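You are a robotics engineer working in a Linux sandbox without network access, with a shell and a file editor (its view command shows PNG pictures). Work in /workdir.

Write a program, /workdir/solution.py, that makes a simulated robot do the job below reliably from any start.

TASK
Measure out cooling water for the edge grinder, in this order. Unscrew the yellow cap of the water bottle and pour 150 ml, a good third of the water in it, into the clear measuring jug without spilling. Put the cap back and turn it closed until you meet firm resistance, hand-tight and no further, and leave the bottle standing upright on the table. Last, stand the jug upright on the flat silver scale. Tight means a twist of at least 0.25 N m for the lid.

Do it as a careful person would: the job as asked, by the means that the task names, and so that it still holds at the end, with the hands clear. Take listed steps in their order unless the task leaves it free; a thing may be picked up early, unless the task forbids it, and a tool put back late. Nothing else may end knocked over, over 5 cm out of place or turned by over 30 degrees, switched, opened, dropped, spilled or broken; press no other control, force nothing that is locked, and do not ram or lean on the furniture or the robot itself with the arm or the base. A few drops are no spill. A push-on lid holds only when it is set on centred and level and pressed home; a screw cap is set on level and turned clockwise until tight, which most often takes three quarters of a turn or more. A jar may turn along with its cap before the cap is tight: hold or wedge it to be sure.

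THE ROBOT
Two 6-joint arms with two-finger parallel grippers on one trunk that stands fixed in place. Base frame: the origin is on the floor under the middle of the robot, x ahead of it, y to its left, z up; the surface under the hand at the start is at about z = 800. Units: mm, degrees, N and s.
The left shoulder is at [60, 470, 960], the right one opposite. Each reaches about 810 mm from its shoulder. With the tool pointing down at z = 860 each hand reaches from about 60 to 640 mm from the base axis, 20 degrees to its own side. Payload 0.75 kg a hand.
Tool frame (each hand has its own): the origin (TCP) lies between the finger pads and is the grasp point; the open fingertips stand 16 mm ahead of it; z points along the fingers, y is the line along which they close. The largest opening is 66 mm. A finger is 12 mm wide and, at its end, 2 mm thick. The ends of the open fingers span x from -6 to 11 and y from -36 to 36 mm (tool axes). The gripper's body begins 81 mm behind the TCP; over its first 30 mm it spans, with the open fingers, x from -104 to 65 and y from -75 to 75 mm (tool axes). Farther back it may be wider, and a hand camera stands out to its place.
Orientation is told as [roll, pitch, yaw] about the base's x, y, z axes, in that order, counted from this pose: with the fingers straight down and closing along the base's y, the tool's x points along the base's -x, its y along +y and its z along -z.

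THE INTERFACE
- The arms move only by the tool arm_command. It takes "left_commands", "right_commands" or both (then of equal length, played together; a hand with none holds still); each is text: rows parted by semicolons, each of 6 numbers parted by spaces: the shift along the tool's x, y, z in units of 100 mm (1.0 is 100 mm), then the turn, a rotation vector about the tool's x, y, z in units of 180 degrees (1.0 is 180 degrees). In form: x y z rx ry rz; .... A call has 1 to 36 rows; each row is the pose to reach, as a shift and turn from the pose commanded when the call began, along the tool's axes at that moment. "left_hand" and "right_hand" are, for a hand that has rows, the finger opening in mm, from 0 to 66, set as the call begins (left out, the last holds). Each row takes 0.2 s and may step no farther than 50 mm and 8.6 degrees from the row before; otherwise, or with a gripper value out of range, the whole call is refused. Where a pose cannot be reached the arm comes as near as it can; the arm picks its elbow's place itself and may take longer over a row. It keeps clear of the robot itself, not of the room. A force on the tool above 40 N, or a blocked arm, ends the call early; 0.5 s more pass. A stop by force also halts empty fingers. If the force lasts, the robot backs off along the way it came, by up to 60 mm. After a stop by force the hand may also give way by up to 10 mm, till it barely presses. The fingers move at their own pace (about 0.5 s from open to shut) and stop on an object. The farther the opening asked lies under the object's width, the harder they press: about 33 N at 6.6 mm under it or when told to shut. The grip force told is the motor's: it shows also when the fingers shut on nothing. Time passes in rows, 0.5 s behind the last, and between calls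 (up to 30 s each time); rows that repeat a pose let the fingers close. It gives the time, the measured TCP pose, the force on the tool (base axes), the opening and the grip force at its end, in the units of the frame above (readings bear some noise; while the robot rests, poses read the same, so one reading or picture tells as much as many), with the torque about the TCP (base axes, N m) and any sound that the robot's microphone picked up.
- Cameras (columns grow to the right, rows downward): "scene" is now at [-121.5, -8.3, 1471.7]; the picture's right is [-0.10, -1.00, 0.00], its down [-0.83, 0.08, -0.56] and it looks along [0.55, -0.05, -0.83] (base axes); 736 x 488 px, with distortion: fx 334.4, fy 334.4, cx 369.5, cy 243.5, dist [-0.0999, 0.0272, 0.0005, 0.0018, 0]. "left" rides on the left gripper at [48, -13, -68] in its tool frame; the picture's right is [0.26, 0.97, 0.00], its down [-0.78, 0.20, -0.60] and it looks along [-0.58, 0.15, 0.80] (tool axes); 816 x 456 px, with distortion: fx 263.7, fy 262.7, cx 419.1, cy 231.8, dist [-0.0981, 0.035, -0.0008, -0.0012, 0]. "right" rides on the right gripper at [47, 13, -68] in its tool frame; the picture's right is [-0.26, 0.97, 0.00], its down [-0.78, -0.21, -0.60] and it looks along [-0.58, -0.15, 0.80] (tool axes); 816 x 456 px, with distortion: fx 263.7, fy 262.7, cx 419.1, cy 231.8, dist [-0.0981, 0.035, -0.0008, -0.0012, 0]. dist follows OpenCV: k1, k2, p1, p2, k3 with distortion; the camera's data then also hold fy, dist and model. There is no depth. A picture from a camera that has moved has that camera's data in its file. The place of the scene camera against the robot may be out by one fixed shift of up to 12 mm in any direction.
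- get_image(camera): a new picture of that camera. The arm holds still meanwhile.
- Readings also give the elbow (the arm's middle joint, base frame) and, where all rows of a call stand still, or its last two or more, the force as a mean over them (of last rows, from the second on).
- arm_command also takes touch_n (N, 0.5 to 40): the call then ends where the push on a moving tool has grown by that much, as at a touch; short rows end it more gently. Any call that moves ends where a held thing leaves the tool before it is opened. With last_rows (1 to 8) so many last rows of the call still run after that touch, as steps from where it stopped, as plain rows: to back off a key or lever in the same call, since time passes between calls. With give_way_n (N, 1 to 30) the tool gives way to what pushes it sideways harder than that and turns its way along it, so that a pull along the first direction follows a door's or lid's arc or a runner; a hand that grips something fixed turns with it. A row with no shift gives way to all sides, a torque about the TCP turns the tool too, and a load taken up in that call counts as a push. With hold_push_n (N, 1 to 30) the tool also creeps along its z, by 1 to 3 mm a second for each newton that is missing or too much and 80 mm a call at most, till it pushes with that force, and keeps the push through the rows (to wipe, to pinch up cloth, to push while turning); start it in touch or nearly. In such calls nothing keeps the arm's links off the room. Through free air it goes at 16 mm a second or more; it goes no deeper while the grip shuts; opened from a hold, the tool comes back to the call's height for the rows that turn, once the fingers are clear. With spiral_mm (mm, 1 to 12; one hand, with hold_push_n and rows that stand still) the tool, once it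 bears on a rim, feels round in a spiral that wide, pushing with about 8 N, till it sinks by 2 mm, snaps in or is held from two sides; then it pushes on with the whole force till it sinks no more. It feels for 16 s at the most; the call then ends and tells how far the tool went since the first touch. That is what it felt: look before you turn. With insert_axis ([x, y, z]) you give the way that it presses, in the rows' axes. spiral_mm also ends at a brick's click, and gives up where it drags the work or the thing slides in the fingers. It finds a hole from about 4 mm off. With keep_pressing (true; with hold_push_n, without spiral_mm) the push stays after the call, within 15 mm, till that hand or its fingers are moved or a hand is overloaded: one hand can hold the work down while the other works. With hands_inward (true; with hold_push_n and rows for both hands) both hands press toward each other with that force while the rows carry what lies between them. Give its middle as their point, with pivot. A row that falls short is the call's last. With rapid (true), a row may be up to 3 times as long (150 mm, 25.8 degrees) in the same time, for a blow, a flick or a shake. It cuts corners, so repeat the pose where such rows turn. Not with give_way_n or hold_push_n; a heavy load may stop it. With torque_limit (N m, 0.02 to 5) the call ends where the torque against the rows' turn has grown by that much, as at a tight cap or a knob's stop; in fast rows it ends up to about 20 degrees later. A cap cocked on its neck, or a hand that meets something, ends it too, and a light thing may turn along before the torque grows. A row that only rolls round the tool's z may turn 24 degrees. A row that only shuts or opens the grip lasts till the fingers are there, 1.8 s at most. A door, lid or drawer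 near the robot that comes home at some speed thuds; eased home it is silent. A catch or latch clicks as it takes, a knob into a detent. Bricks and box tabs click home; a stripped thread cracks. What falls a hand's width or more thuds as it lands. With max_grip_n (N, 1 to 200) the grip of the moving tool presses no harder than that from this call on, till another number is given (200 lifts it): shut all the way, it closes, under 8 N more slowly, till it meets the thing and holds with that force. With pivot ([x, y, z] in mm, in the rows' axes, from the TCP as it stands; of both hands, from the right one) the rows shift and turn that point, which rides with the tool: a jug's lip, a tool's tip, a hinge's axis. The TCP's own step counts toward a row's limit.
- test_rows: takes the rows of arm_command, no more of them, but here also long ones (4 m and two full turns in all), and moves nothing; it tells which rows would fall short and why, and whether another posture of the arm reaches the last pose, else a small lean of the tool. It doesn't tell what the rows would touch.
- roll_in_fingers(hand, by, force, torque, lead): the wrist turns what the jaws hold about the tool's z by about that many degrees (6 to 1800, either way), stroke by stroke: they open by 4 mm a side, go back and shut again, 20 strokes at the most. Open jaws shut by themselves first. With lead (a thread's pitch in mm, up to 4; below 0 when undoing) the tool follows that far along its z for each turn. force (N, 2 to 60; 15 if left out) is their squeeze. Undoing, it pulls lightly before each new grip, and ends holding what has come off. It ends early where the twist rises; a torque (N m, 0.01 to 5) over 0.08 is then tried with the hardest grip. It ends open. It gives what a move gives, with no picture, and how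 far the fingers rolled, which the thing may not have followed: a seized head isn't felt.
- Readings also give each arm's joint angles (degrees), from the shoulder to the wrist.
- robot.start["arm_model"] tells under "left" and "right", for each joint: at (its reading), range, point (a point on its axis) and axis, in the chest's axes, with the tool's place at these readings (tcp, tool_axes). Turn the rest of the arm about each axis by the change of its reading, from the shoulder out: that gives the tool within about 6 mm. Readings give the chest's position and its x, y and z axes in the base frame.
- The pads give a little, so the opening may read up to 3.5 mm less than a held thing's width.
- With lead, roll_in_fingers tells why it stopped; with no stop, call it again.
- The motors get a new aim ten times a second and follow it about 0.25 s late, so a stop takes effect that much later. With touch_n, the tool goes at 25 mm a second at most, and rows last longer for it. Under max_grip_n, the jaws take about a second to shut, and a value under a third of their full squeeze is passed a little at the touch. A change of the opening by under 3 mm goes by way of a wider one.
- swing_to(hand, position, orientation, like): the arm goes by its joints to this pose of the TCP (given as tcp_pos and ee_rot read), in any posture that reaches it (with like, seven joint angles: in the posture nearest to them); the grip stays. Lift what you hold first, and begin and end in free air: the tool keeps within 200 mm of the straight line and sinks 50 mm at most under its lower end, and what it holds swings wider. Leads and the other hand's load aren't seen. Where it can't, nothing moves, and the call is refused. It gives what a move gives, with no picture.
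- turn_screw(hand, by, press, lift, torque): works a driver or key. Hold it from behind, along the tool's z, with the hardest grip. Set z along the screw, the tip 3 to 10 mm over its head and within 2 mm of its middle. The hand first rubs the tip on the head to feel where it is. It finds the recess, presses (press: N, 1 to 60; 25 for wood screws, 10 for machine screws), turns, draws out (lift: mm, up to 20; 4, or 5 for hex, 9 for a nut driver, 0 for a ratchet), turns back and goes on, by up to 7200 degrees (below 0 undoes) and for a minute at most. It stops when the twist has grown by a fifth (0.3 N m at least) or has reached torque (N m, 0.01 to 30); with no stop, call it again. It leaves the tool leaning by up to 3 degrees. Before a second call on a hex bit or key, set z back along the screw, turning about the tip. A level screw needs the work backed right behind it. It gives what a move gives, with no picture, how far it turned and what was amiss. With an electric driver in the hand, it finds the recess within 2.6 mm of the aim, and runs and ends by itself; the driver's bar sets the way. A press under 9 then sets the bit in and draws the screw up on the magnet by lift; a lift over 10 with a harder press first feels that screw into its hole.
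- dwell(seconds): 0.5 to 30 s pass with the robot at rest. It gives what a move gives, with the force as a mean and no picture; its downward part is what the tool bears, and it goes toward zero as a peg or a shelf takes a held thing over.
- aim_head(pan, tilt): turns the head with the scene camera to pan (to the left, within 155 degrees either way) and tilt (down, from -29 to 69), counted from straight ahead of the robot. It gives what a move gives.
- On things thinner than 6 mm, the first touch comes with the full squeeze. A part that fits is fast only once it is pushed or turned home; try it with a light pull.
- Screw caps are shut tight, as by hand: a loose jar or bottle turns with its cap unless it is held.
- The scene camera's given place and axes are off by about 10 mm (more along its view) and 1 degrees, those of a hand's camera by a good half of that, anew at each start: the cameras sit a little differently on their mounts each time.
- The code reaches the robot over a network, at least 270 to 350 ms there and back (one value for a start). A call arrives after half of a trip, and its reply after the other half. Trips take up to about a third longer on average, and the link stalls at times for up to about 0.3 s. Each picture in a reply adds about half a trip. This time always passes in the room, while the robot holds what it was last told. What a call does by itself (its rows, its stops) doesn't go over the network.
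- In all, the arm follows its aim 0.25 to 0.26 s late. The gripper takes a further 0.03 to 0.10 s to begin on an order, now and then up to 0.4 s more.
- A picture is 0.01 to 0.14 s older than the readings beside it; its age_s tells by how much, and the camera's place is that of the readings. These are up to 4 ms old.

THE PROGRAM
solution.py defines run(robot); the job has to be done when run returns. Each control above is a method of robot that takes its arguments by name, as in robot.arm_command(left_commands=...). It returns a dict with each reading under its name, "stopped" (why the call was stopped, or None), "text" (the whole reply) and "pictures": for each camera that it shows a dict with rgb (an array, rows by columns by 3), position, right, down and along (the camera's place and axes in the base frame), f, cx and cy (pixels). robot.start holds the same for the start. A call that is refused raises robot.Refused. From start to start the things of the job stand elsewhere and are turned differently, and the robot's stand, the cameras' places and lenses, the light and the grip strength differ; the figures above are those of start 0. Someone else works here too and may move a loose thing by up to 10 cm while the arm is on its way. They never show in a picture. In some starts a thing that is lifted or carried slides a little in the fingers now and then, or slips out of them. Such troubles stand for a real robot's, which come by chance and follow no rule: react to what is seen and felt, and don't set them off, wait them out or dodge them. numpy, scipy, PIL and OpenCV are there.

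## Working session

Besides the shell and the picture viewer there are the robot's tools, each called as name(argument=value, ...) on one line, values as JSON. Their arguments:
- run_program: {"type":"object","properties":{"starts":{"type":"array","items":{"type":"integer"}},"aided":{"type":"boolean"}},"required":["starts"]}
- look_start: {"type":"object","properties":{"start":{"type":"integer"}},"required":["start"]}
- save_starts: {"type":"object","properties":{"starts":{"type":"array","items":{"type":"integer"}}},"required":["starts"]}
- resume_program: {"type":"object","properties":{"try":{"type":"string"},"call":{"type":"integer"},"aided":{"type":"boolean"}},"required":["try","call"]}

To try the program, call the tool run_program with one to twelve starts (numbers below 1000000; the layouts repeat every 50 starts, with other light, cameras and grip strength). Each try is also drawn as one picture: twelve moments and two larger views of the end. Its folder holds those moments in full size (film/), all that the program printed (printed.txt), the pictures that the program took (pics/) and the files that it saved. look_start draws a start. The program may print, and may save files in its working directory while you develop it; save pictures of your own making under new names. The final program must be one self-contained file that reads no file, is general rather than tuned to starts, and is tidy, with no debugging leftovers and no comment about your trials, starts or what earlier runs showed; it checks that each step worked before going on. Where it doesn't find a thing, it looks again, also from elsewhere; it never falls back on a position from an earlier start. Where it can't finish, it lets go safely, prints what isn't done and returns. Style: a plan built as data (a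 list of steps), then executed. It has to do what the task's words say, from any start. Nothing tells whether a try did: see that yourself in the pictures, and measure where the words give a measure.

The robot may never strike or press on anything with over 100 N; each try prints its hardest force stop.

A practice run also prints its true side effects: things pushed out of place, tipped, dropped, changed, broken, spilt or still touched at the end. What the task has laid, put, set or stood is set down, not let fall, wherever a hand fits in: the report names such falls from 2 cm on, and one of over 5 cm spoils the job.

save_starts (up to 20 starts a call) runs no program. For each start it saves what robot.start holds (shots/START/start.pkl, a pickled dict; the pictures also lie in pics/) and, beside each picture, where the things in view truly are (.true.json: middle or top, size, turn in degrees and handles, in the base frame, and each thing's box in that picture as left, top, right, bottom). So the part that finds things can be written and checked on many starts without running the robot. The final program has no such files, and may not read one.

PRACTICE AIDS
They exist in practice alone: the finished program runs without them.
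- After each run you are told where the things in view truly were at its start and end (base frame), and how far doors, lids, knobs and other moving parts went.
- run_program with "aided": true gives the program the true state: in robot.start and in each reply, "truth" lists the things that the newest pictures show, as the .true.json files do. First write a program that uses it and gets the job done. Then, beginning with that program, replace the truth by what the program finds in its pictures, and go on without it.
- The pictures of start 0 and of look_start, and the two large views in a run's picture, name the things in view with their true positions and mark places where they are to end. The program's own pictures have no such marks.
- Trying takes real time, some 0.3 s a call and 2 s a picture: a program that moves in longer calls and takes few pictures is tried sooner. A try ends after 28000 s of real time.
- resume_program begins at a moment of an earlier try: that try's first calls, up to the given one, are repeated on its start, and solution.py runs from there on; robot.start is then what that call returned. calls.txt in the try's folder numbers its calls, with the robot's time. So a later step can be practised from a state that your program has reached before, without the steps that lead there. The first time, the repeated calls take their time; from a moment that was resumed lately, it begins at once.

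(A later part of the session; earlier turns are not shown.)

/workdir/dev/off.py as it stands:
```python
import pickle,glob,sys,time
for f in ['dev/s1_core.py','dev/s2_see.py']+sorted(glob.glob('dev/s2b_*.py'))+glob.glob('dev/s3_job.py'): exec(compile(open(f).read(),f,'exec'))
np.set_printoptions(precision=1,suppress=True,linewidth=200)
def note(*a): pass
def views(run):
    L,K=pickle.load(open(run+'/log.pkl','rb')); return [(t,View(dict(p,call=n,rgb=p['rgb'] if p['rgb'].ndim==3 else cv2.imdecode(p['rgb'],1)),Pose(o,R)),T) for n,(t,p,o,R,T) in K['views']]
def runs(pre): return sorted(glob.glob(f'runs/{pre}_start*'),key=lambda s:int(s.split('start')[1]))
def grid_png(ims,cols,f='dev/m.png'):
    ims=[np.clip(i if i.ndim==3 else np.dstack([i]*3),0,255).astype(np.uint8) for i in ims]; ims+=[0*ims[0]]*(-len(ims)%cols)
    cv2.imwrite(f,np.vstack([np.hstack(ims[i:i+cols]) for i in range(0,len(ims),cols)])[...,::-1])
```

run_program(starts=[38,39,40,41,42,43,44,45,46,47,48,49])

```text
start 38: the program ran to its end; ended at 398 s after 162 calls; force stops 0; side effects: none; picture: runs/025_start38/film.png
truly, at the start (base frame, mm): water bottle middle [450.0, 235.0, 906.0], turned -103.0 degrees; measuring jug middle [383.0, 72.0, 872.0], turned 154.0 degrees; bench scale pan top [408.0, -140.0, 818.0], turned -90.0 degrees; lid middle [450.0, 235.0, 1010.0], turned -103.0 degrees; single glass square middle [258.0, -467.0, 802.0], turned -83.0 degrees; first square of the single glass strip middle [252.0, -297.0, 802.0], turned -91.0 degrees; second square of the single glass strip middle [361.0, -299.0, 802.0], turned -91.0 degrees; top square of the stack middle [625.0, 366.0, 973.0], turned -89.0 degrees; stacked glass square middle [627.0,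 365.0, 968.0], turned -90.0 degrees; stacked glass square middle [624.0, 367.0, 963.0], turned -90.0 degrees; stacked glass square middle [624.0, 366.0, 958.0], turned -90.0 degrees; stacked glass square middle [624.0, 364.0, 953.0], turned -89.0 degrees; stacked glass square middle [624.0, 365.0, 948.0], turned -89.0 degrees; third square of the single glass strip middle [470.0, -301.0, 802.0], turned -91.0 degrees; stacked glass square middle [624.0, 366.0, 943.0], turned -89.0 degrees; stacked glass square middle [622.0, 365.0, 938.0], turned -89.0 degrees
truly, at the end (base frame, mm): water bottle middle [399.0, 285.0, 906.0], turned -99.0 degrees; measuring jug middle [403.0, -148.0, 890.0], turned -170.0 degrees; bench scale pan top [408.0, -140.0, 818.0], turned -90.0 degrees; lid middle [399.0, 285.0, 1010.0], turned -53.0 degrees; single glass square middle [258.0, -467.0, 802.0], turned -83.0 degrees; first square of the single glass strip middle [252.0, -297.0, 802.0], turned -91.0 degrees; second square of the single glass strip middle [361.0, -299.0, 802.0], turned -91.0 degrees; top square of the stack middle [625.0, 366.0, 973.0], turned -89.0 degrees; stacked glass square middle [627.0, 365.0, 968.0], turned -90.0 degrees; stacked glass square middle [624.0, 367.0, 963.0], turned -90.0 degrees; stacked glass square middle [624.0, 366.0, 958.0], turned -90.0 degrees; stacked glass square middle [624.0, 364.0, 953.0], turned -89.0 degrees; stacked glass square middle [624.0, 365.0, 948.0], turned -89.0 degrees; bench scale tare button middle [304.0, -195.0, 819.0], slid to -0.0 (shut 0.0, open 2.0); stacked glass square middle [624.0, 366.0, 943.0], turned -89.0 degrees; stacked glass square middle [622.0, 365.0, 938.0], turned -89.0 degrees
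truly, parts that move: bench scale tare button slides from 0 (shut) to 2 (open) mm: -0 at the start, -0 to -0 on the way, -0 at the end

start 39: the program ran to its end; ended at 450 s after 181 calls; force stops 0; side effects: none; picture: runs/025_start39/film.png
truly, at the start (base frame, mm): water bottle middle [319.0, 178.0, 906.0], turned 28.0 degrees; measuring jug middle [497.0, 87.0, 872.0], turned -60.0 degrees; bench scale pan top [408.0, -190.0, 818.0], turned -90.0 degrees; lid middle [319.0, 178.0, 1010.0], turned 28.0 degrees; single glass square middle [258.0, -517.0, 802.0], turned -83.0 degrees; first square of the single glass strip middle [252.0, -347.0, 802.0], turned -91.0 degrees; second square of the single glass strip middle [361.0, -349.0, 802.0], turned -91.0 degrees; top square of the stack middle [625.0, 316.0, 973.0], turned -89.0 degrees; stacked glass square middle [627.0, 315.0, 968.0], turned -90.0 degrees; stacked glass square middle [624.0, 317.0, 963.0], turned -90.0 degrees; stacked glass square middle [624.0, 316.0, 958.0], turned -90.0 degrees; stacked glass square middle [624.0, 314.0, 953.0], turned -89.0 degrees; bench scale tare button middle [304.0, -245.0, 819.0], slid to -0.0 (shut 0.0, open 2.0); stacked glass square middle [624.0, 315.0, 948.0], turned -89.0 degrees; third square of the single glass strip middle [470.0, -351.0, 802.0], turned -91.0 degrees; stacked glass square middle [624.0, 316.0, 943.0], turned -89.0 degrees
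truly, at the end (base frame, mm): water bottle middle [321.0, 179.0, 906.0], turned 28.0 degrees; measuring jug middle [422.0, -190.0, 890.0], turned 8.0 degrees; bench scale pan top [408.0, -190.0, 818.0], turned -90.0 degrees; lid middle [321.0, 179.0, 1010.0], turned 88.0 degrees; first square of the single glass strip middle [252.0, -347.0, 802.0], turned -91.0 degrees; second square of the single glass strip middle [361.0, -349.0, 802.0], turned -91.0 degrees; bench scale tare button middle [304.0, -245.0, 819.0], slid to -0.0 (shut 0.0, open 2.0); single glass square middle [258.0, -517.0, 802.0], turned -83.0 degrees; top square of the stack middle [625.0, 316.0, 973.0], turned -89.0 degrees; stacked glass square middle [624.0, 317.0, 963.0], turned -90.0 degrees; stacked glass square middle [627.0, 315.0, 968.0], turned -90.0 degrees; stacked glass square middle [624.0, 316.0, 958.0], turned -90.0 degrees; third square of the single glass strip middle [470.0, -351.0, 802.0], turned -91.0 degrees; stacked glass square middle [624.0, 314.0, 953.0], turned -89.0 degrees; stacked glass square middle [624.0, 315.0, 948.0], turned -89.0 degrees; stacked glass square middle [624.0, 316.0, 943.0], turned -89.0 degrees
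truly, parts that move: bench scale tare button slides from 0 (shut) to 2 (open) mm: -0 at the start, -0 to -0 on the way, -0 at the end

start 40: the program ran to its end; ended at 403 s after 162 calls; force stops 0; side effects: none; picture: runs/025_start40/film.png
truly, at the start (base frame, mm): water bottle middle [370.0, 247.0, 906.0], turned -63.0 degrees; measuring jug middle [486.0, 111.0, 872.0], turned 90.0 degrees; bench scale pan top [408.0, -90.0, 818.0], turned -90.0 degrees; lid middle [370.0, 247.0, 1010.0], turned -63.0 degrees; single glass square middle [258.0, -417.0, 802.0], turned -83.0 degrees; top square of the stack middle [625.0, 416.0, 973.0], turned -89.0 degrees; stacked glass square middle [627.0, 415.0, 968.0], turned -90.0 degrees; stacked glass square middle [624.0, 417.0, 963.0], turned -90.0 degrees; stacked glass square middle [624.0, 416.0, 958.0], turned -90.0 degrees; stacked glass square middle [624.0, 414.0, 953.0], turned -89.0 degrees; stacked glass square middle [624.0, 415.0, 948.0], turned -89.0 degrees; stacked glass square middle [624.0, 416.0, 943.0], turned -89.0 degrees; stacked glass square middle [622.0, 415.0, 938.0], turned -89.0 degrees; stacked glass square middle [623.0, 416.0, 933.0], turned -89.0 degrees; tenth square from the top of the stack middle [623.0, 416.0, 928.0], turned -89.0 degrees; stacked glass square middle [622.0, 415.0, 923.0], turned -89.0 degrees
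truly, at the end (base frame, mm): water bottle middle [369.0, 248.0, 906.0], turned -63.0 degrees; measuring jug middle [407.0, -81.0, 890.0], turned 107.0 degrees; bench scale pan top [408.0, -90.0, 818.0], turned -90.0 degrees; lid middle [369.0, 248.0, 1010.0], turned -5.0 degrees; single glass square middle [258.0, -417.0, 802.0], turned -83.0 degrees; top square of the stack middle [625.0, 416.0, 973.0], turned -89.0 degrees; first square of the single glass strip middle [252.0, -247.0, 802.0], turned -91.0 degrees; stacked glass square middle [627.0, 415.0, 968.0], turned -90.0 degrees; stacked glass square middle [624.0, 417.0, 963.0], turned -90.0 degrees; second square of the single glass strip middle [361.0, -249.0, 802.0], turned -91.0 degrees; stacked glass square middle [624.0, 416.0, 958.0], turned -90.0 degrees; stacked glass square middle [624.0, 414.0, 953.0], turned -89.0 degrees; stacked glass square middle [624.0, 415.0, 948.0], turned -89.0 degrees; stacked glass square middle [624.0, 416.0, 943.0], turned -89.0 degrees; stacked glass square middle [622.0, 415.0, 938.0], turned -89.0 degrees; stacked glass square middle [623.0, 416.0, 933.0], turned -89.0 degrees
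truly, parts that move: bench scale tare button slides from 0 (shut) to 2 (open) mm: -0 at the start, -0 to -0 on the way, -0 at the end

start 41: the program ran to its end; ended at 409 s after 163 calls; force stops 0; side effects: none; picture: runs/025_start41/film.png
truly, at the start (base frame, mm): water bottle middle [434.0, 236.0, 906.0], turned 178.0 degrees; measuring jug middle [438.0, 63.0, 872.0], turned -129.0 degrees; bench scale pan top [408.0, -140.0, 818.0], turned -90.0 degrees; lid middle [434.0, 236.0, 1010.0], turned 178.0 degrees; single glass square middle [258.0, -467.0, 802.0], turned -83.0 degrees; top square of the stack middle [625.0, 366.0, 973.0], turned -89.0 degrees; stacked glass square middle [627.0, 365.0, 968.0], turned -90.0 degrees; stacked glass square middle [624.0, 367.0, 963.0], turned -90.0 degrees; stacked glass square middle [624.0, 366.0, 958.0], turned -90.0 degrees; stacked glass square middle [624.0, 364.0, 953.0], turned -89.0 degrees; stacked glass square middle [624.0, 365.0, 948.0], turned -89.0 degrees; stacked glass square middle [624.0, 366.0, 943.0], turned -89.0 degrees; stacked glass square middle [622.0, 365.0, 938.0], turned -89.0 degrees; stacked glass square middle [623.0, 366.0, 933.0], turned -89.0 degrees; tenth square from the top of the stack middle [623.0, 366.0, 928.0], turned -89.0 degrees; stacked glass square middle [622.0, 365.0, 923.0], turned -89.0 degrees
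truly, at the end (base frame, mm): water bottle middle [400.0, 280.0, 906.0], turned 180.0 degrees; measuring jug middle [408.0, -158.0, 890.0], turned -98.0 degrees; bench scale pan top [408.0, -140.0, 818.0], turned -90.0 degrees; lid middle [400.0, 280.0, 1010.0], turned -121.0 degrees; single glass square middle [258.0, -467.0, 802.0], turned -83.0 degrees; first square of the single glass strip middle [252.0, -297.0, 802.0], turned -91.0 degrees; second square of the single glass strip middle [361.0, -299.0, 802.0], turned -91.0 degrees; top square of the stack middle [625.0, 366.0, 973.0], turned -89.0 degrees; stacked glass square middle [627.0, 365.0, 968.0], turned -90.0 degrees; stacked glass square middle [624.0, 367.0, 963.0], turned -90.0 degrees; stacked glass square middle [624.0, 366.0, 958.0], turned -90.0 degrees; stacked glass square middle [624.0, 364.0, 953.0], turned -89.0 degrees; bench scale tare button middle [304.0, -195.0, 819.0], slid to -0.0 (shut 0.0, open 2.0); stacked glass square middle [624.0, 365.0, 948.0], turned -89.0 degrees; stacked glass square middle [624.0, 366.0, 943.0], turned -89.0 degrees; stacked glass square middle [622.0, 365.0, 938.0], turned -89.0 degrees
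truly, parts that move: bench scale tare button slides from 0 (shut) to 2 (open) mm: -0 at the start, -0 to -0 on the way, -0 at the end

start 42: the program ran to its end; ended at 412 s after 161 calls; force stops 0; side effects: none; picture: runs/025_start42/film.png
truly, at the start (base frame, mm): water bottle middle [316.0, 300.0, 906.0], turned -70.0 degrees; measuring jug middle [464.0, 155.0, 872.0], turned 179.0 degrees; bench scale pan top [408.0, -90.0, 818.0], turned -90.0 degrees; lid middle [316.0, 300.0, 1010.0], turned -70.0 degrees; top square of the stack middle [625.0, 416.0, 973.0], turned -89.0 degrees; stacked glass square middle [627.0, 415.0, 968.0], turned -90.0 degrees; stacked glass square middle [624.0, 417.0, 963.0], turned -90.0 degrees; single glass square middle [258.0, -417.0, 802.0], turned -83.0 degrees; stacked glass square middle [624.0, 416.0, 958.0], turned -90.0 degrees; stacked glass square middle [624.0, 414.0, 953.0], turned -89.0 degrees; stacked glass square middle [624.0, 415.0, 948.0], turned -89.0 degrees; stacked glass square middle [624.0, 416.0, 943.0], turned -89.0 degrees; stacked glass square middle [622.0, 415.0, 938.0], turned -89.0 degrees; stacked glass square middle [623.0, 416.0, 933.0], turned -89.0 degrees; tenth square from the top of the stack middle [623.0, 416.0, 928.0], turned -89.0 degrees; stacked glass square middle [622.0, 415.0, 923.0], turned -89.0 degrees
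truly, at the end (base frame, mm): water bottle middle [319.0, 300.0, 906.0], turned -70.0 degrees; measuring jug middle [404.0, -79.0, 890.0], turned 128.0 degrees; bench scale pan top [408.0, -90.0, 818.0], turned -90.0 degrees; lid middle [319.0, 300.0, 1010.0], turned -10.0 degrees; single glass square middle [258.0, -417.0, 802.0], turned -83.0 degrees; top square of the stack middle [625.0, 416.0, 973.0], turned -89.0 degrees; stacked glass square middle [627.0, 415.0, 968.0], turned -90.0 degrees; stacked glass square middle [624.0, 417.0, 963.0], turned -90.0 degrees; stacked glass square middle [624.0, 416.0, 958.0], turned -90.0 degrees; first square of the single glass strip middle [252.0, -247.0, 802.0], turned -91.0 degrees; stacked glass square middle [624.0, 414.0, 953.0], turned -89.0 degrees; stacked glass square middle [624.0, 415.0, 948.0], turned -89.0 degrees; second square of the single glass strip middle [361.0, -249.0, 802.0], turned -91.0 degrees; stacked glass square middle [624.0, 416.0, 943.0], turned -89.0 degrees; stacked glass square middle [622.0, 415.0, 938.0], turned -89.0 degrees; stacked glass square middle [623.0, 416.0, 933.0], turned -89.0 degrees
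truly, parts that move: bench scale tare button slides from 0 (shut) to 2 (open) mm: -0 at the start, -0 to -0 on the way, -0 at the end

start 43: the program ran to its end; ended at 413 s after 172 calls; force stops 0; side effects: none; picture: runs/025_start43/film.png
truly, at the start (base frame, mm): water bottle middle [459.0, 193.0, 906.0], turned 31.0 degrees; measuring jug middle [443.0, -29.0, 872.0], turned -2.0 degrees; bench scale pan top [408.0, -190.0, 818.0], turned -90.0 degrees; lid middle [459.0, 193.0, 1010.0], turned 31.0 degrees; bench scale tare button middle [304.0, -245.0, 819.0], slid to -0.0 (shut 0.0, open 2.0); bench scale middle [390.0, -190.0, 809.0], turned -90.0 degrees; first square of the single glass strip middle [252.0, -347.0, 802.0], turned -91.0 degrees; second square of the single glass strip middle [361.0, -349.0, 802.0], turned -91.0 degrees; top square of the stack middle [625.0, 316.0, 973.0], turned -89.0 degrees
truly, at the end (base frame, mm): water bottle middle [462.0, 192.0, 906.0], turned 31.0 degrees; measuring jug middle [416.0, -196.0, 890.0], turned -2.0 degrees; bench scale pan top [408.0, -190.0, 818.0], turned -90.0 degrees; lid middle [462.0, 192.0, 1010.0], turned 95.0 degrees; first square of the single glass strip middle [252.0, -347.0, 802.0], turned -91.0 degrees; second square of the single glass strip middle [361.0, -349.0, 802.0], turned -91.0 degrees; single glass square middle [258.0, -517.0, 802.0], turned -83.0 degrees; bench scale tare button middle [304.0, -245.0, 819.0], slid to -0.0 (shut 0.0, open 2.0); top square of the stack middle [625.0, 316.0, 973.0], turned -89.0 degrees; stacked glass square middle [627.0, 315.0, 968.0], turned -90.0 degrees; stacked glass square middle [624.0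, 317.0, 963.0], turned -90.0 degrees; stacked glass square middle [624.0, 316.0, 958.0], turned -90.0 degrees; stacked glass square middle [624.0, 314.0, 953.0], turned -89.0 degrees; stacked glass square middle [624.0, 315.0, 948.0], turned -89.0 degrees; stacked glass square middle [624.0, 316.0, 943.0], turned -89.0 degrees; stacked glass square middle [622.0, 315.0, 938.0], turned -89.0 degrees
truly, parts that move: bench scale tare button slides from 0 (shut) to 2 (open) mm: -0 at the start, -0 to -0 on the way, -0 at the end

start 44: the program ran to its end; ended at 399 s after 162 calls; force stops 0; side effects: none; picture: runs/025_start44/film.png
truly, at the start (base frame, mm): water bottle middle [496.0, 136.0, 906.0], turned 28.0 degrees; measuring jug middle [475.0, 20.0, 872.0], turned 0.0 degrees; bench scale pan top [408.0, -140.0, 818.0], turned -90.0 degrees; lid middle [496.0, 136.0, 1010.0], turned 28.0 degrees; bench scale tare button middle [304.0, -195.0, 819.0], slid to -0.0 (shut 0.0, open 2.0); bench scale middle [390.0, -140.0, 809.0], turned -90.0 degrees; first square of the single glass strip middle [252.0, -297.0, 802.0], turned -91.0 degrees; second square of the single glass strip middle [361.0, -299.0, 802.0], turned -91.0 degrees; third square of the single glass strip middle [470.0, -301.0, 802.0], turned -91.0 degrees
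truly, at the end (base frame, mm): water bottle middle [482.0, 221.0, 906.0], turned 80.0 degrees; measuring jug middle [426.0, -134.0, 890.0], turned 3.0 degrees; bench scale pan top [408.0, -140.0, 818.0], turned -90.0 degrees; lid middle [482.0, 221.0, 1010.0], turned 122.0 degrees; single glass square middle [258.0, -467.0, 802.0], turned -83.0 degrees; first square of the single glass strip middle [252.0, -297.0, 802.0], turned -91.0 degrees; top square of the stack middle [625.0, 365.0, 973.0], turned -89.0 degrees; second square of the single glass strip middle [361.0, -299.0, 802.0], turned -91.0 degrees; stacked glass square middle [627.0, 365.0, 968.0], turned -90.0 degrees; stacked glass square middle [624.0, 367.0, 963.0], turned -90.0 degrees; stacked glass square middle [624.0, 366.0, 958.0], turned -90.0 degrees; stacked glass square middle [624.0, 364.0, 953.0], turned -89.0 degrees; stacked glass square middle [624.0, 365.0, 948.0], turned -89.0 degrees; stacked glass square middle [624.0, 365.0, 943.0], turned -89.0 degrees; stacked glass square middle [622.0, 365.0, 938.0], turned -89.0 degrees; bench scale tare button middle [304.0, -195.0, 819.0], slid to -0.0 (shut 0.0, open 2.0)
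truly, parts that move: bench scale tare button slides from 0 (shut) to 2 (open) mm: -0 at the start, -0 to -0 on the way, -0 at the end

start 45: the program ran to its end; ended at 395 s after 162 calls; force stops 0; side effects: none; picture: runs/025_start45/film.png
truly, at the start (base frame, mm): water bottle middle [508.0, 255.0, 906.0], turned -43.0 degrees; measuring jug middle [356.0, 109.0, 872.0], turned -71.0 degrees; bench scale pan top [408.0, -90.0, 818.0], turned -90.0 degrees; lid middle [508.0, 255.0, 1010.0], turned -43.0 degrees; single glass square middle [258.0, -417.0, 802.0], turned -83.0 degrees; first square of the single glass strip middle [252.0, -247.0, 802.0], turned -91.0 degrees; second square of the single glass strip middle [361.0, -249.0, 802.0], turned -91.0 degrees; first square of the left glass strip middle [506.0, -588.0, 802.0], turned -90.0 degrees; top square of the stack middle [625.0, 416.0, 973.0], turned -89.0 degrees; stacked glass square middle [627.0, 415.0, 968.0], turned -90.0 degrees; stacked glass square middle [624.0, 417.0, 963.0], turned -90.0 degrees; stacked glass square middle [624.0, 416.0, 958.0], turned -90.0 degrees; stacked glass square middle [624.0, 414.0, 953.0], turned -89.0 degrees; stacked glass square middle [624.0, 415.0, 948.0], turned -89.0 degrees; stacked glass square middle [624.0, 416.0, 943.0], turned -89.0 degrees; stacked glass square middle [622.0, 415.0, 938.0], turned -89.0 degrees
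truly, at the end (base frame, mm): water bottle middle [513.0, 254.0, 906.0], turned -43.0 degrees; measuring jug middle [410.0, -107.0, 890.0], turned -112.0 degrees; bench scale pan top [408.0, -90.0, 818.0], turned -90.0 degrees; lid middle [513.0, 254.0, 1010.0], turned 13.0 degrees; single glass square middle [258.0, -417.0, 802.0], turned -83.0 degrees; top square of the stack middle [625.0, 416.0, 973.0], turned -89.0 degrees; stacked glass square middle [627.0, 415.0, 968.0], turned -90.0 degrees; stacked glass square middle [624.0, 417.0, 963.0], turned -90.0 degrees; first square of the single glass strip middle [252.0, -247.0, 802.0], turned -91.0 degrees; stacked glass square middle [624.0, 416.0, 958.0], turned -90.0 degrees; stacked glass square middle [624.0, 414.0, 953.0], turned -89.0 degrees; second square of the single glass strip middle [361.0, -249.0, 802.0], turned -91.0 degrees; stacked glass square middle [624.0, 415.0, 948.0], turned -89.0 degrees; stacked glass square middle [624.0, 416.0, 943.0], turned -89.0 degrees; stacked glass square middle [622.0, 415.0, 938.0], turned -89.0 degrees; stacked glass square middle [623.0, 416.0, 933.0], turned -89.0 degrees
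truly, parts that move: bench scale tare button slides from 0 (shut) to 2 (open) mm: -0 at the start, -0 to -0 on the way, -0 at the end

start 46: the program ran to its end; ended at 403 s after 162 calls; force stops 0; side effects: none; picture: runs/025_start46/film.png
truly, at the start (base frame, mm): water bottle middle [385.0, 154.0, 906.0], turned 152.0 degrees; measuring jug middle [542.0, 114.0, 872.0], turned 80.0 degrees; bench scale pan top [408.0, -140.0, 818.0], turned -90.0 degrees; lid middle [385.0, 154.0, 1010.0], turned 152.0 degrees; bench scale tare button middle [304.0, -195.0, 819.0], slid to -0.0 (shut 0.0, open 2.0); bench scale middle [390.0, -140.0, 809.0], turned -90.0 degrees; first square of the single glass strip middle [252.0, -297.0, 802.0], turned -91.0 degrees; top square of the stack middle [625.0, 366.0, 973.0], turned -89.0 degrees; stacked glass square middle [627.0, 365.0, 968.0], turned -90.0 degrees; second square of the single glass strip middle [361.0, -299.0, 802.0], turned -91.0 degrees; stacked glass square middle [624.0, 367.0, 963.0], turned -90.0 degrees; stacked glass square middle [624.0, 366.0, 958.0], turned -90.0 degrees; stacked glass square middle [624.0, 364.0, 953.0], turned -89.0 degrees; stacked glass square middle [624.0, 365.0, 948.0], turned -89.0 degrees; stacked glass square middle [624.0, 366.0, 943.0], turned -89.0 degrees; stacked glass square middle [622.0, 365.0, 938.0], turned -89.0 degrees
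truly, at the end (base frame, mm): water bottle middle [347.0, 118.0, 906.0], turned 149.0 degrees; measuring jug middle [410.0, -136.0, 890.0], turned 118.0 degrees; bench scale pan top [408.0, -140.0, 818.0], turned -90.0 degrees; lid middle [347.0, 118.0, 1010.0], turned -153.0 degrees; single glass square middle [258.0, -467.0, 802.0], turned -83.0 degrees; first square of the single glass strip middle [252.0, -297.0, 802.0], turned -91.0 degrees; second square of the single glass strip middle [361.0, -299.0, 802.0], turned -91.0 degrees; top square of the stack middle [625.0, 366.0, 973.0], turned -89.0 degrees; stacked glass square middle [627.0, 365.0, 968.0], turned -90.0 degrees; stacked glass square middle [624.0, 367.0, 963.0], turned -90.0 degrees; stacked glass square middle [624.0, 366.0, 958.0], turned -90.0 degrees; stacked glass square middle [624.0, 364.0, 953.0], turned -89.0 degrees; stacked glass square middle [624.0, 365.0, 948.0], turned -89.0 degrees; stacked glass square middle [624.0, 366.0, 943.0], turned -89.0 degrees; stacked glass square middle [622.0, 365.0, 938.0], turned -89.0 degrees; bench scale tare button middle [304.0, -195.0, 819.0], slid to -0.0 (shut 0.0, open 2.0)
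truly, parts that move: bench scale tare button slides from 0 (shut) to 2 (open) mm: -0 at the start, -0 to -0 on the way, -0 at the end

start 47: the program ran to its end; ended at 392 s after 160 calls; force stops 0; side effects: none; picture: runs/025_start47/film.png
truly, at the start (base frame, mm): water bottle middle [319.0, 83.0, 906.0], turned 15.0 degrees; measuring jug middle [513.0, -2.0, 872.0], turned -24.0 degrees; bench scale pan top [408.0, -190.0, 818.0], turned -90.0 degrees; lid middle [319.0, 83.0, 1010.0], turned 15.0 degrees; bench scale tare button middle [304.0, -245.0, 819.0], slid to -0.0 (shut 0.0, open 2.0); bench scale middle [390.0, -190.0, 809.0], turned -90.0 degrees; first square of the single glass strip middle [252.0, -347.0, 802.0], turned -91.0 degrees; second square of the single glass strip middle [361.0, -349.0, 802.0], turned -91.0 degrees; top square of the stack middle [625.0, 316.0, 973.0], turned -89.0 degrees; stacked glass square middle [627.0, 315.0, 968.0], turned -90.0 degrees; stacked glass square middle [624.0, 317.0, 963.0], turned -90.0 degrees
truly, at the end (base frame, mm): water bottle middle [319.0, 83.0, 906.0], turned 13.0 degrees; measuring jug middle [423.0, -193.0, 890.0], turned -5.0 degrees; bench scale pan top [408.0, -190.0, 818.0], turned -90.0 degrees; lid middle [319.0, 83.0, 1010.0], turned 74.0 degrees; first square of the single glass strip middle [252.0, -347.0, 802.0], turned -91.0 degrees; second square of the single glass strip middle [361.0, -349.0, 802.0], turned -91.0 degrees; bench scale tare button middle [304.0, -245.0, 819.0], slid to -0.0 (shut 0.0, open 2.0); single glass square middle [258.0, -517.0, 802.0], turned -83.0 degrees; top square of the stack middle [625.0, 316.0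, 973.0], turned -89.0 degrees; stacked glass square middle [624.0, 317.0, 963.0], turned -90.0 degrees; stacked glass square middle [627.0, 315.0, 968.0], turned -90.0 degrees; stacked glass square middle [624.0, 316.0, 958.0], turned -90.0 degrees; stacked glass square middle [624.0, 314.0, 953.0], turned -89.0 degrees; stacked glass square middle [624.0, 315.0, 948.0], turned -89.0 degrees; third square of the single glass strip middle [470.0, -351.0, 802.0], turned -91.0 degrees; stacked glass square middle [624.0, 316.0, 943.0], turned -89.0 degrees
truly, parts that move: bench scale tare button slides from 0 (shut) to 2 (open) mm: -0 at the start, -0 to -0 on the way, -0 at the end

start 48: the program ran to its end; ended at 404 s after 162 calls; force stops 0; side effects: none; picture: runs/025_start48/film.png
truly, at the start (base frame, mm): water bottle middle [471.0, 108.0, 906.0], turned 45.0 degrees; measuring jug middle [525.0, -30.0, 872.0], turned 0.0 degrees; bench scale pan top [458.0, -190.0, 818.0], turned -90.0 degrees; lid middle [471.0, 108.0, 1010.0], turned 45.0 degrees; bench scale tare button middle [354.0, -245.0, 819.0], slid to -0.0 (shut 0.0, open 2.0); bench scale middle [440.0, -190.0, 809.0], turned -90.0 degrees; first square of the single glass strip middle [302.0, -347.0, 802.0], turned -91.0 degrees; second square of the single glass strip middle [411.0, -349.0, 802.0], turned -91.0 degrees
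truly, at the end (base frame, mm): water bottle middle [455.0, 137.0, 906.0], turned 45.0 degrees; measuring jug middle [475.0, -193.0, 890.0], turned 4.0 degrees; bench scale pan top [458.0, -190.0, 818.0], turned -90.0 degrees; lid middle [455.0, 137.0, 1010.0], turned 102.0 degrees; first square of the single glass strip middle [302.0, -347.0, 802.0], turned -91.0 degrees; single glass square middle [308.0, -517.0, 802.0], turned -83.0 degrees; bench scale tare button middle [354.0, -245.0, 819.0], slid to -0.0 (shut 0.0, open 2.0); second square of the single glass strip middle [411.0, -349.0, 802.0], turned -91.0 degrees; third square of the single glass strip middle [520.0, -351.0, 802.0], turned -91.0 degrees
truly, parts that move: bench scale tare button slides from 0 (shut) to 2 (open) mm: -0 at the start, -0 to -0 on the way, -0 at the end

start 49: the program ran to its end; ended at 482 s after 193 calls; force stops 0; side effects: none; picture: runs/025_start49/film.png
truly, at the start (base frame, mm): water bottle middle [313.0, 116.0, 906.0], turned 161.0 degrees; measuring jug middle [475.0, 77.0, 872.0], turned 78.0 degrees; bench scale pan top [408.0, -140.0, 818.0], turned -90.0 degrees; lid middle [313.0, 116.0, 1010.0], turned 161.0 degrees; single glass square middle [258.0, -467.0, 802.0], turned -83.0 degrees; first square of the single glass strip middle [252.0, -297.0, 802.0], turned -91.0 degrees; second square of the single glass strip middle [361.0, -299.0, 802.0], turned -91.0 degrees; top square of the stack middle [625.0, 366.0, 973.0], turned -89.0 degrees; stacked glass square middle [627.0, 365.0, 968.0], turned -90.0 degrees; stacked glass square middle [624.0, 367.0, 963.0], turned -90.0 degrees; stacked glass square middle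 [624.0, 366.0, 958.0], turned -90.0 degrees; stacked glass square middle [624.0, 364.0, 953.0], turned -89.0 degrees; stacked glass square middle [624.0, 365.0, 948.0], turned -89.0 degrees; stacked glass square middle [624.0, 366.0, 943.0], turned -89.0 degrees; stacked glass square middle [622.0, 365.0, 938.0], turned -89.0 degrees; stacked glass square middle [623.0, 366.0, 933.0], turned -89.0 degrees
truly, at the end (base frame, mm): water bottle middle [285.0, 172.0, 906.0], turned 167.0 degrees; measuring jug middle [412.0, -124.0, 890.0], turned 67.0 degrees; bench scale pan top [408.0, -140.0, 818.0], turned -90.0 degrees; lid middle [285.0, 172.0, 1010.0], turned -128.0 degrees; single glass square middle [258.0, -467.0, 802.0], turned -83.0 degrees; first square of the single glass strip middle [252.0, -297.0, 802.0], turned -91.0 degrees; top square of the stack middle [625.0, 366.0, 973.0], turned -89.0 degrees; stacked glass square middle [627.0, 365.0, 968.0], turned -90.0 degrees; stacked glass square middle [624.0, 367.0, 963.0], turned -90.0 degrees; second square of the single glass strip middle [361.0, -299.0, 802.0], turned -91.0 degrees; stacked glass square middle [624.0, 366.0, 958.0], turned -90.0 degrees; stacked glass square middle [624.0, 364.0, 953.0], turned -89.0 degrees; stacked glass square middle [624.0, 365.0, 948.0], turned -89.0 degrees; stacked glass square middle [624.0, 366.0, 943.0], turned -89.0 degrees; stacked glass square middle [622.0, 365.0, 938.0], turned -89.0 degrees; stacked glass square middle [623.0, 366.0, 933.0], turned -89.0 degrees
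truly, parts that move: bench scale tare button slides from 0 (shut) to 2 (open) mm: -0 at the start, -0 to -0 on the way, -0 at the end
```

```bash
cd /workdir && cmp solution.py dev/v024/solution.py && echo same && cat dev/disp2.py && python3 dev/disp2.py 025; ls runs | grep 025
```

```text
same
exec(open('dev/off.py').read())
import json
ims=[]; caps=[]
for r in runs(sys.argv[1]):
    P=sorted(glob.glob(r+'/pics/*_scene.png'))
    def V(f): return View(dict(json.load(open(f[:-3]+'json')),rgb=cv2.imread(f)[...,::-1].copy()))
    sc=next(filter(None,(find_scale(V(f)) for f in P[1:]))); v=V(P[-1]); rgb=((v.rgb.astype(float)+V(P[-2]).rgb)/2).astype(np.uint8)
    px=v.project(sc@Grid((-112,-45),(-62,45),0.4).points(0)).astype(np.float32)
    im=cv2.remap(rgb,px[...,0],px[...,1],cv2.INTER_CUBIC)[::-1,::-1]; im=(im*(240/im.max())).astype(np.uint8)
    cv2.putText(im,r[5:],(2,14),0,0.5,(255,255,0),1)
    ims.append(np.vstack([cv2.resize(rgb[170:350,260:530],(im.shape[1],150),interpolation=cv2.INTER_AREA),im]))
grid_png(ims,5)
025_start38
025_start39
025_start40
025_start41
025_start42
025_start43
025_start44
025_start45
025_start46
025_start47
025_start48
025_start49
```

View /workdir/dev/m.png

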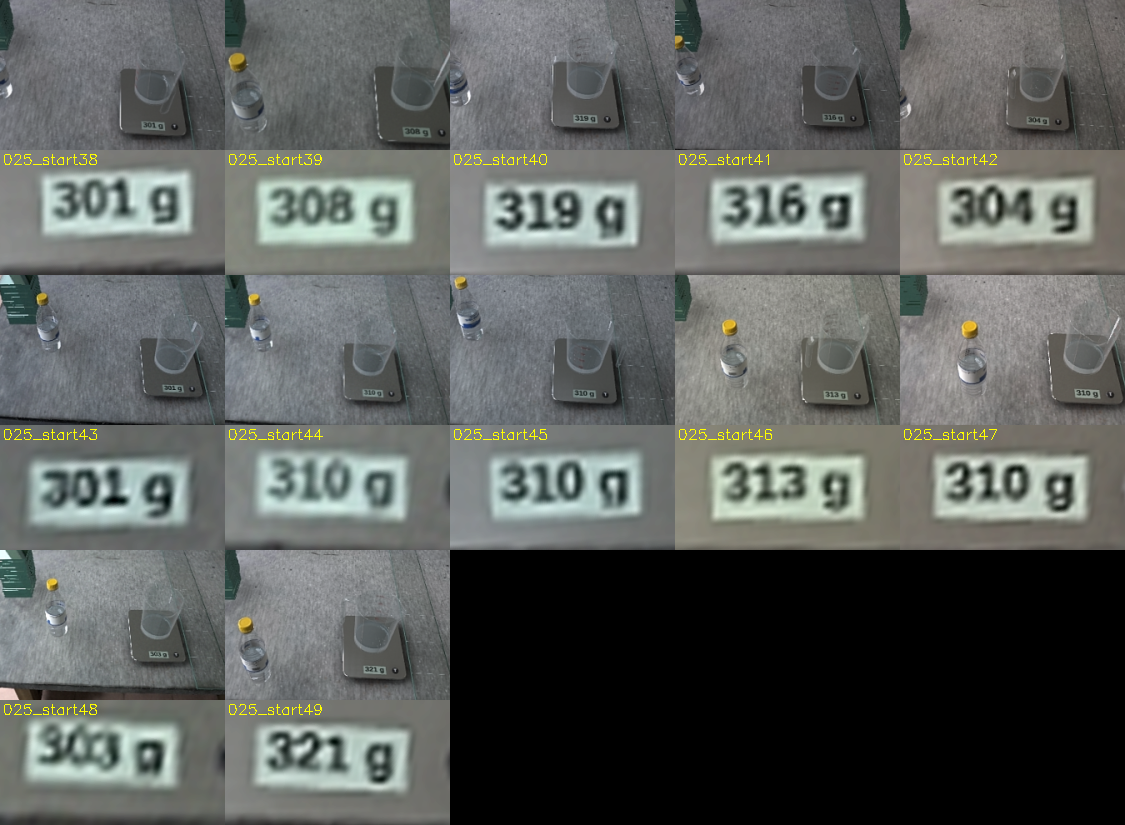

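```bash
cd /workdir && for d in runs/024_* runs/025_*; do echo "$d $(wc -l < $d/calls.txt) $(wc -c < $d/printed.txt)"; done; ls runs/025_start49; cut -c1-170 runs/025_start49/calls.txt
```

```text
runs/024_start28 158 0
runs/024_start29 160 0
runs/024_start30 178 0
runs/024_start31 165 0
runs/024_start32 167 0
runs/024_start33 169 0
runs/024_start34 162 0
runs/024_start35 187 141
runs/024_start36 187 0
runs/024_start37 173 0
runs/025_start38 162 0
runs/025_start39 181 0
runs/025_start40 162 0
runs/025_start41 163 0
runs/025_start42 161 0
runs/025_start43 172 0
runs/025_start44 162 0
runs/025_start45 162 0
runs/025_start46 162 0
runs/025_start47 160 0
runs/025_start48 162 0
runs/025_start49 193 0
calls.txt
film
film.png
pics
printed.txt
solution.py
1 1.9 s swing_to
2 3.1 s swing_to
3 4.7 s aim_head
4 5.1 s get_image
5 5.6 s get_image
6 9.6 s arm_command
7 11.0 s dwell
8 11.3 s get_image
9 15.5 s arm_command
10 16.9 s dwell
11 17.2 s get_image
12 21.7 s arm_command
13 23.1 s dwell
14 23.4 s get_image
15 27.0 s arm_command
16 28.4 s dwell
17 28.7 s get_image
18 33.2 s arm_command
19 40.1 s arm_command
20 41.5 s dwell
21 41.8 s get_image
22 46.0 s arm_command
23 47.4 s dwell
24 47.8 s get_image
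25 52.2 s arm_command
26 53.5 s dwell
27 53.9 s get_image
28 57.5 s arm_command
29 58.9 s dwell
30 59.3 s get_image
31 63.7 s arm_command
32 67.7 s get_image
33 70.4 s get_image
34 75.0 s arm_command
35 75.4 s get_image
36 79.6 s arm_command
37 82.3 s arm_command
38 82.7 s get_image
39 83.2 s get_image
40 83.7 s get_image
41 87.3 s arm_command
42 92.4 s arm_command
43 94.2 s arm_command
44 98.5 s arm_command
45 98.8 s get_image
46 100.1 s get_image
47 100.6 s get_image
48 107.4 s arm_command
49 107.7 s get_image
50 109.2 s get_image
51 110.5 s get_image
52 111.0 s get_image
53 118.8 s arm_command
54 119.2 s get_image
55 124.0 s arm_command
56 126.1 s arm_command
57 127.9 s arm_command
58 133.6 s arm_command
59 138.6 s arm_command
60 139.0 s get_image
61 143.6 s arm_command
62 143.9 s get_image
63 148.2 s arm_command
64 150.9 s arm_command
65 151.3 s get_image
66 151.9 s get_image
67 152.4 s get_image
68 156.2 s arm_command
69 161.2 s arm_command
70 163.1 s arm_command
71 167.3 s arm_command
72 167.7 s get_image
73 169.0 s get_image
74 169.6 s get_image
75 176.0 s arm_command
76 176.4 s get_image
77 179.2 s arm_command
78 181.0 s arm_command
79 185.3 s arm_command
80 185.6 s get_image
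81 192.2 s arm_command
82 192.5 s get_image
83 195.1 s arm_command
84 197.9 s arm_command
85 199.6 s arm_command
86 201.6 s arm_command
87 204.5 s arm_command
88 212.6 s arm_command
89 214.4 s arm_command
90 217.4 s arm_command
91 219.9 s arm_command
92 220.2 s get_image
93 228.6 s arm_command
94 232.0 s arm_command
95 232.4 s get_image
96 232.9 s get_image
97 238.3 s arm_command
98 238.7 s get_image
99 242.1 s arm_command
100 247.3 s arm_command
101 247.7 s get_image
102 248.9 s get_image
103 249.4 s get_image
104 254.6 s arm_command
105 255.0 s get_image
106 260.0 s arm_command
107 264.1 s arm_command
108 264.4 s get_image
109 265.6 s get_image
110 266.1 s get_image
111 270.9 s arm_command
112 278.0 s arm_command
113 278.3 s get_image
114 281.4 s arm_command
115 285.8 s dwell
116 290.1 s dwell
117 291.8 s arm_command
118 296.1 s dwell
119 300.5 s dwell
120 300.8 s get_image
121 309.9 s arm_command
122 311.2 s arm_command
123 311.5 s get_image
124 312.1 s get_image
125 317.2 s arm_command
126 317.6 s get_image
127 322.6 s arm_command
128 326.7 s arm_command
129 327.0 s get_image
130 328.5 s get_image
131 333.6 s arm_command
132 333.9 s get_image
133 340.4 s arm_command
134 340.8 s get_image
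135 343.9 s arm_command
136 344.2 s get_image
137 346.4 s arm_command
138 348.0 s arm_command
139 349.7 s arm_command
140 351.4 s arm_command
141 353.1 s arm_command
142 356.7 s arm_command
143 363.4 s arm_command
144 365.4 s arm_command
145 367.5 s arm_command
146 369.6 s arm_command
147 371.6 s arm_command
148 373.6 s arm_command
149 375.7 s arm_command
150 377.6 s arm_command
151 379.4 s arm_command
152 381.3 s arm_command
153 383.6 s arm_command
154 386.4 s arm_command
155 386.7 s get_image
156 391.6 s arm_command
157 391.9 s get_image
158 393.1 s get_image
159 393.6 s get_image
160 402.1 s arm_command
161 402.5 s get_image
162 407.5 s arm_command
163 409.5 s arm_command
164 411.4 s arm_command
165 417.7 s arm_command
166 422.7 s arm_command
167 423.1 s get_image
168 423.8 s get_image
169 424.4 s get_image
170 425.6 s get_image
171 426.1 s get_image
172 426.7 s get_image
173 427.2 s get_image
174 428.4 s get_image
175 433.8 s arm_command
176 437.0 s arm_command
177 437.4 s get_image
178 437.9 s get_image
179 438.4 s get_image
180 443.1 s arm_command
181 444.9 s arm_command
182 449.0 s arm_command
183 454.8 s arm_command
184 458.7 s arm_command
185 460.8 s arm_command
186 462.6 s arm_command
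187 468.1 s arm_command
188 472.8 s arm_command
189 473.1 s get_image
190 473.6 s get_image
191 477.6 s arm_command
192 478.0 s get_image
193 482.2 s arm_command
```

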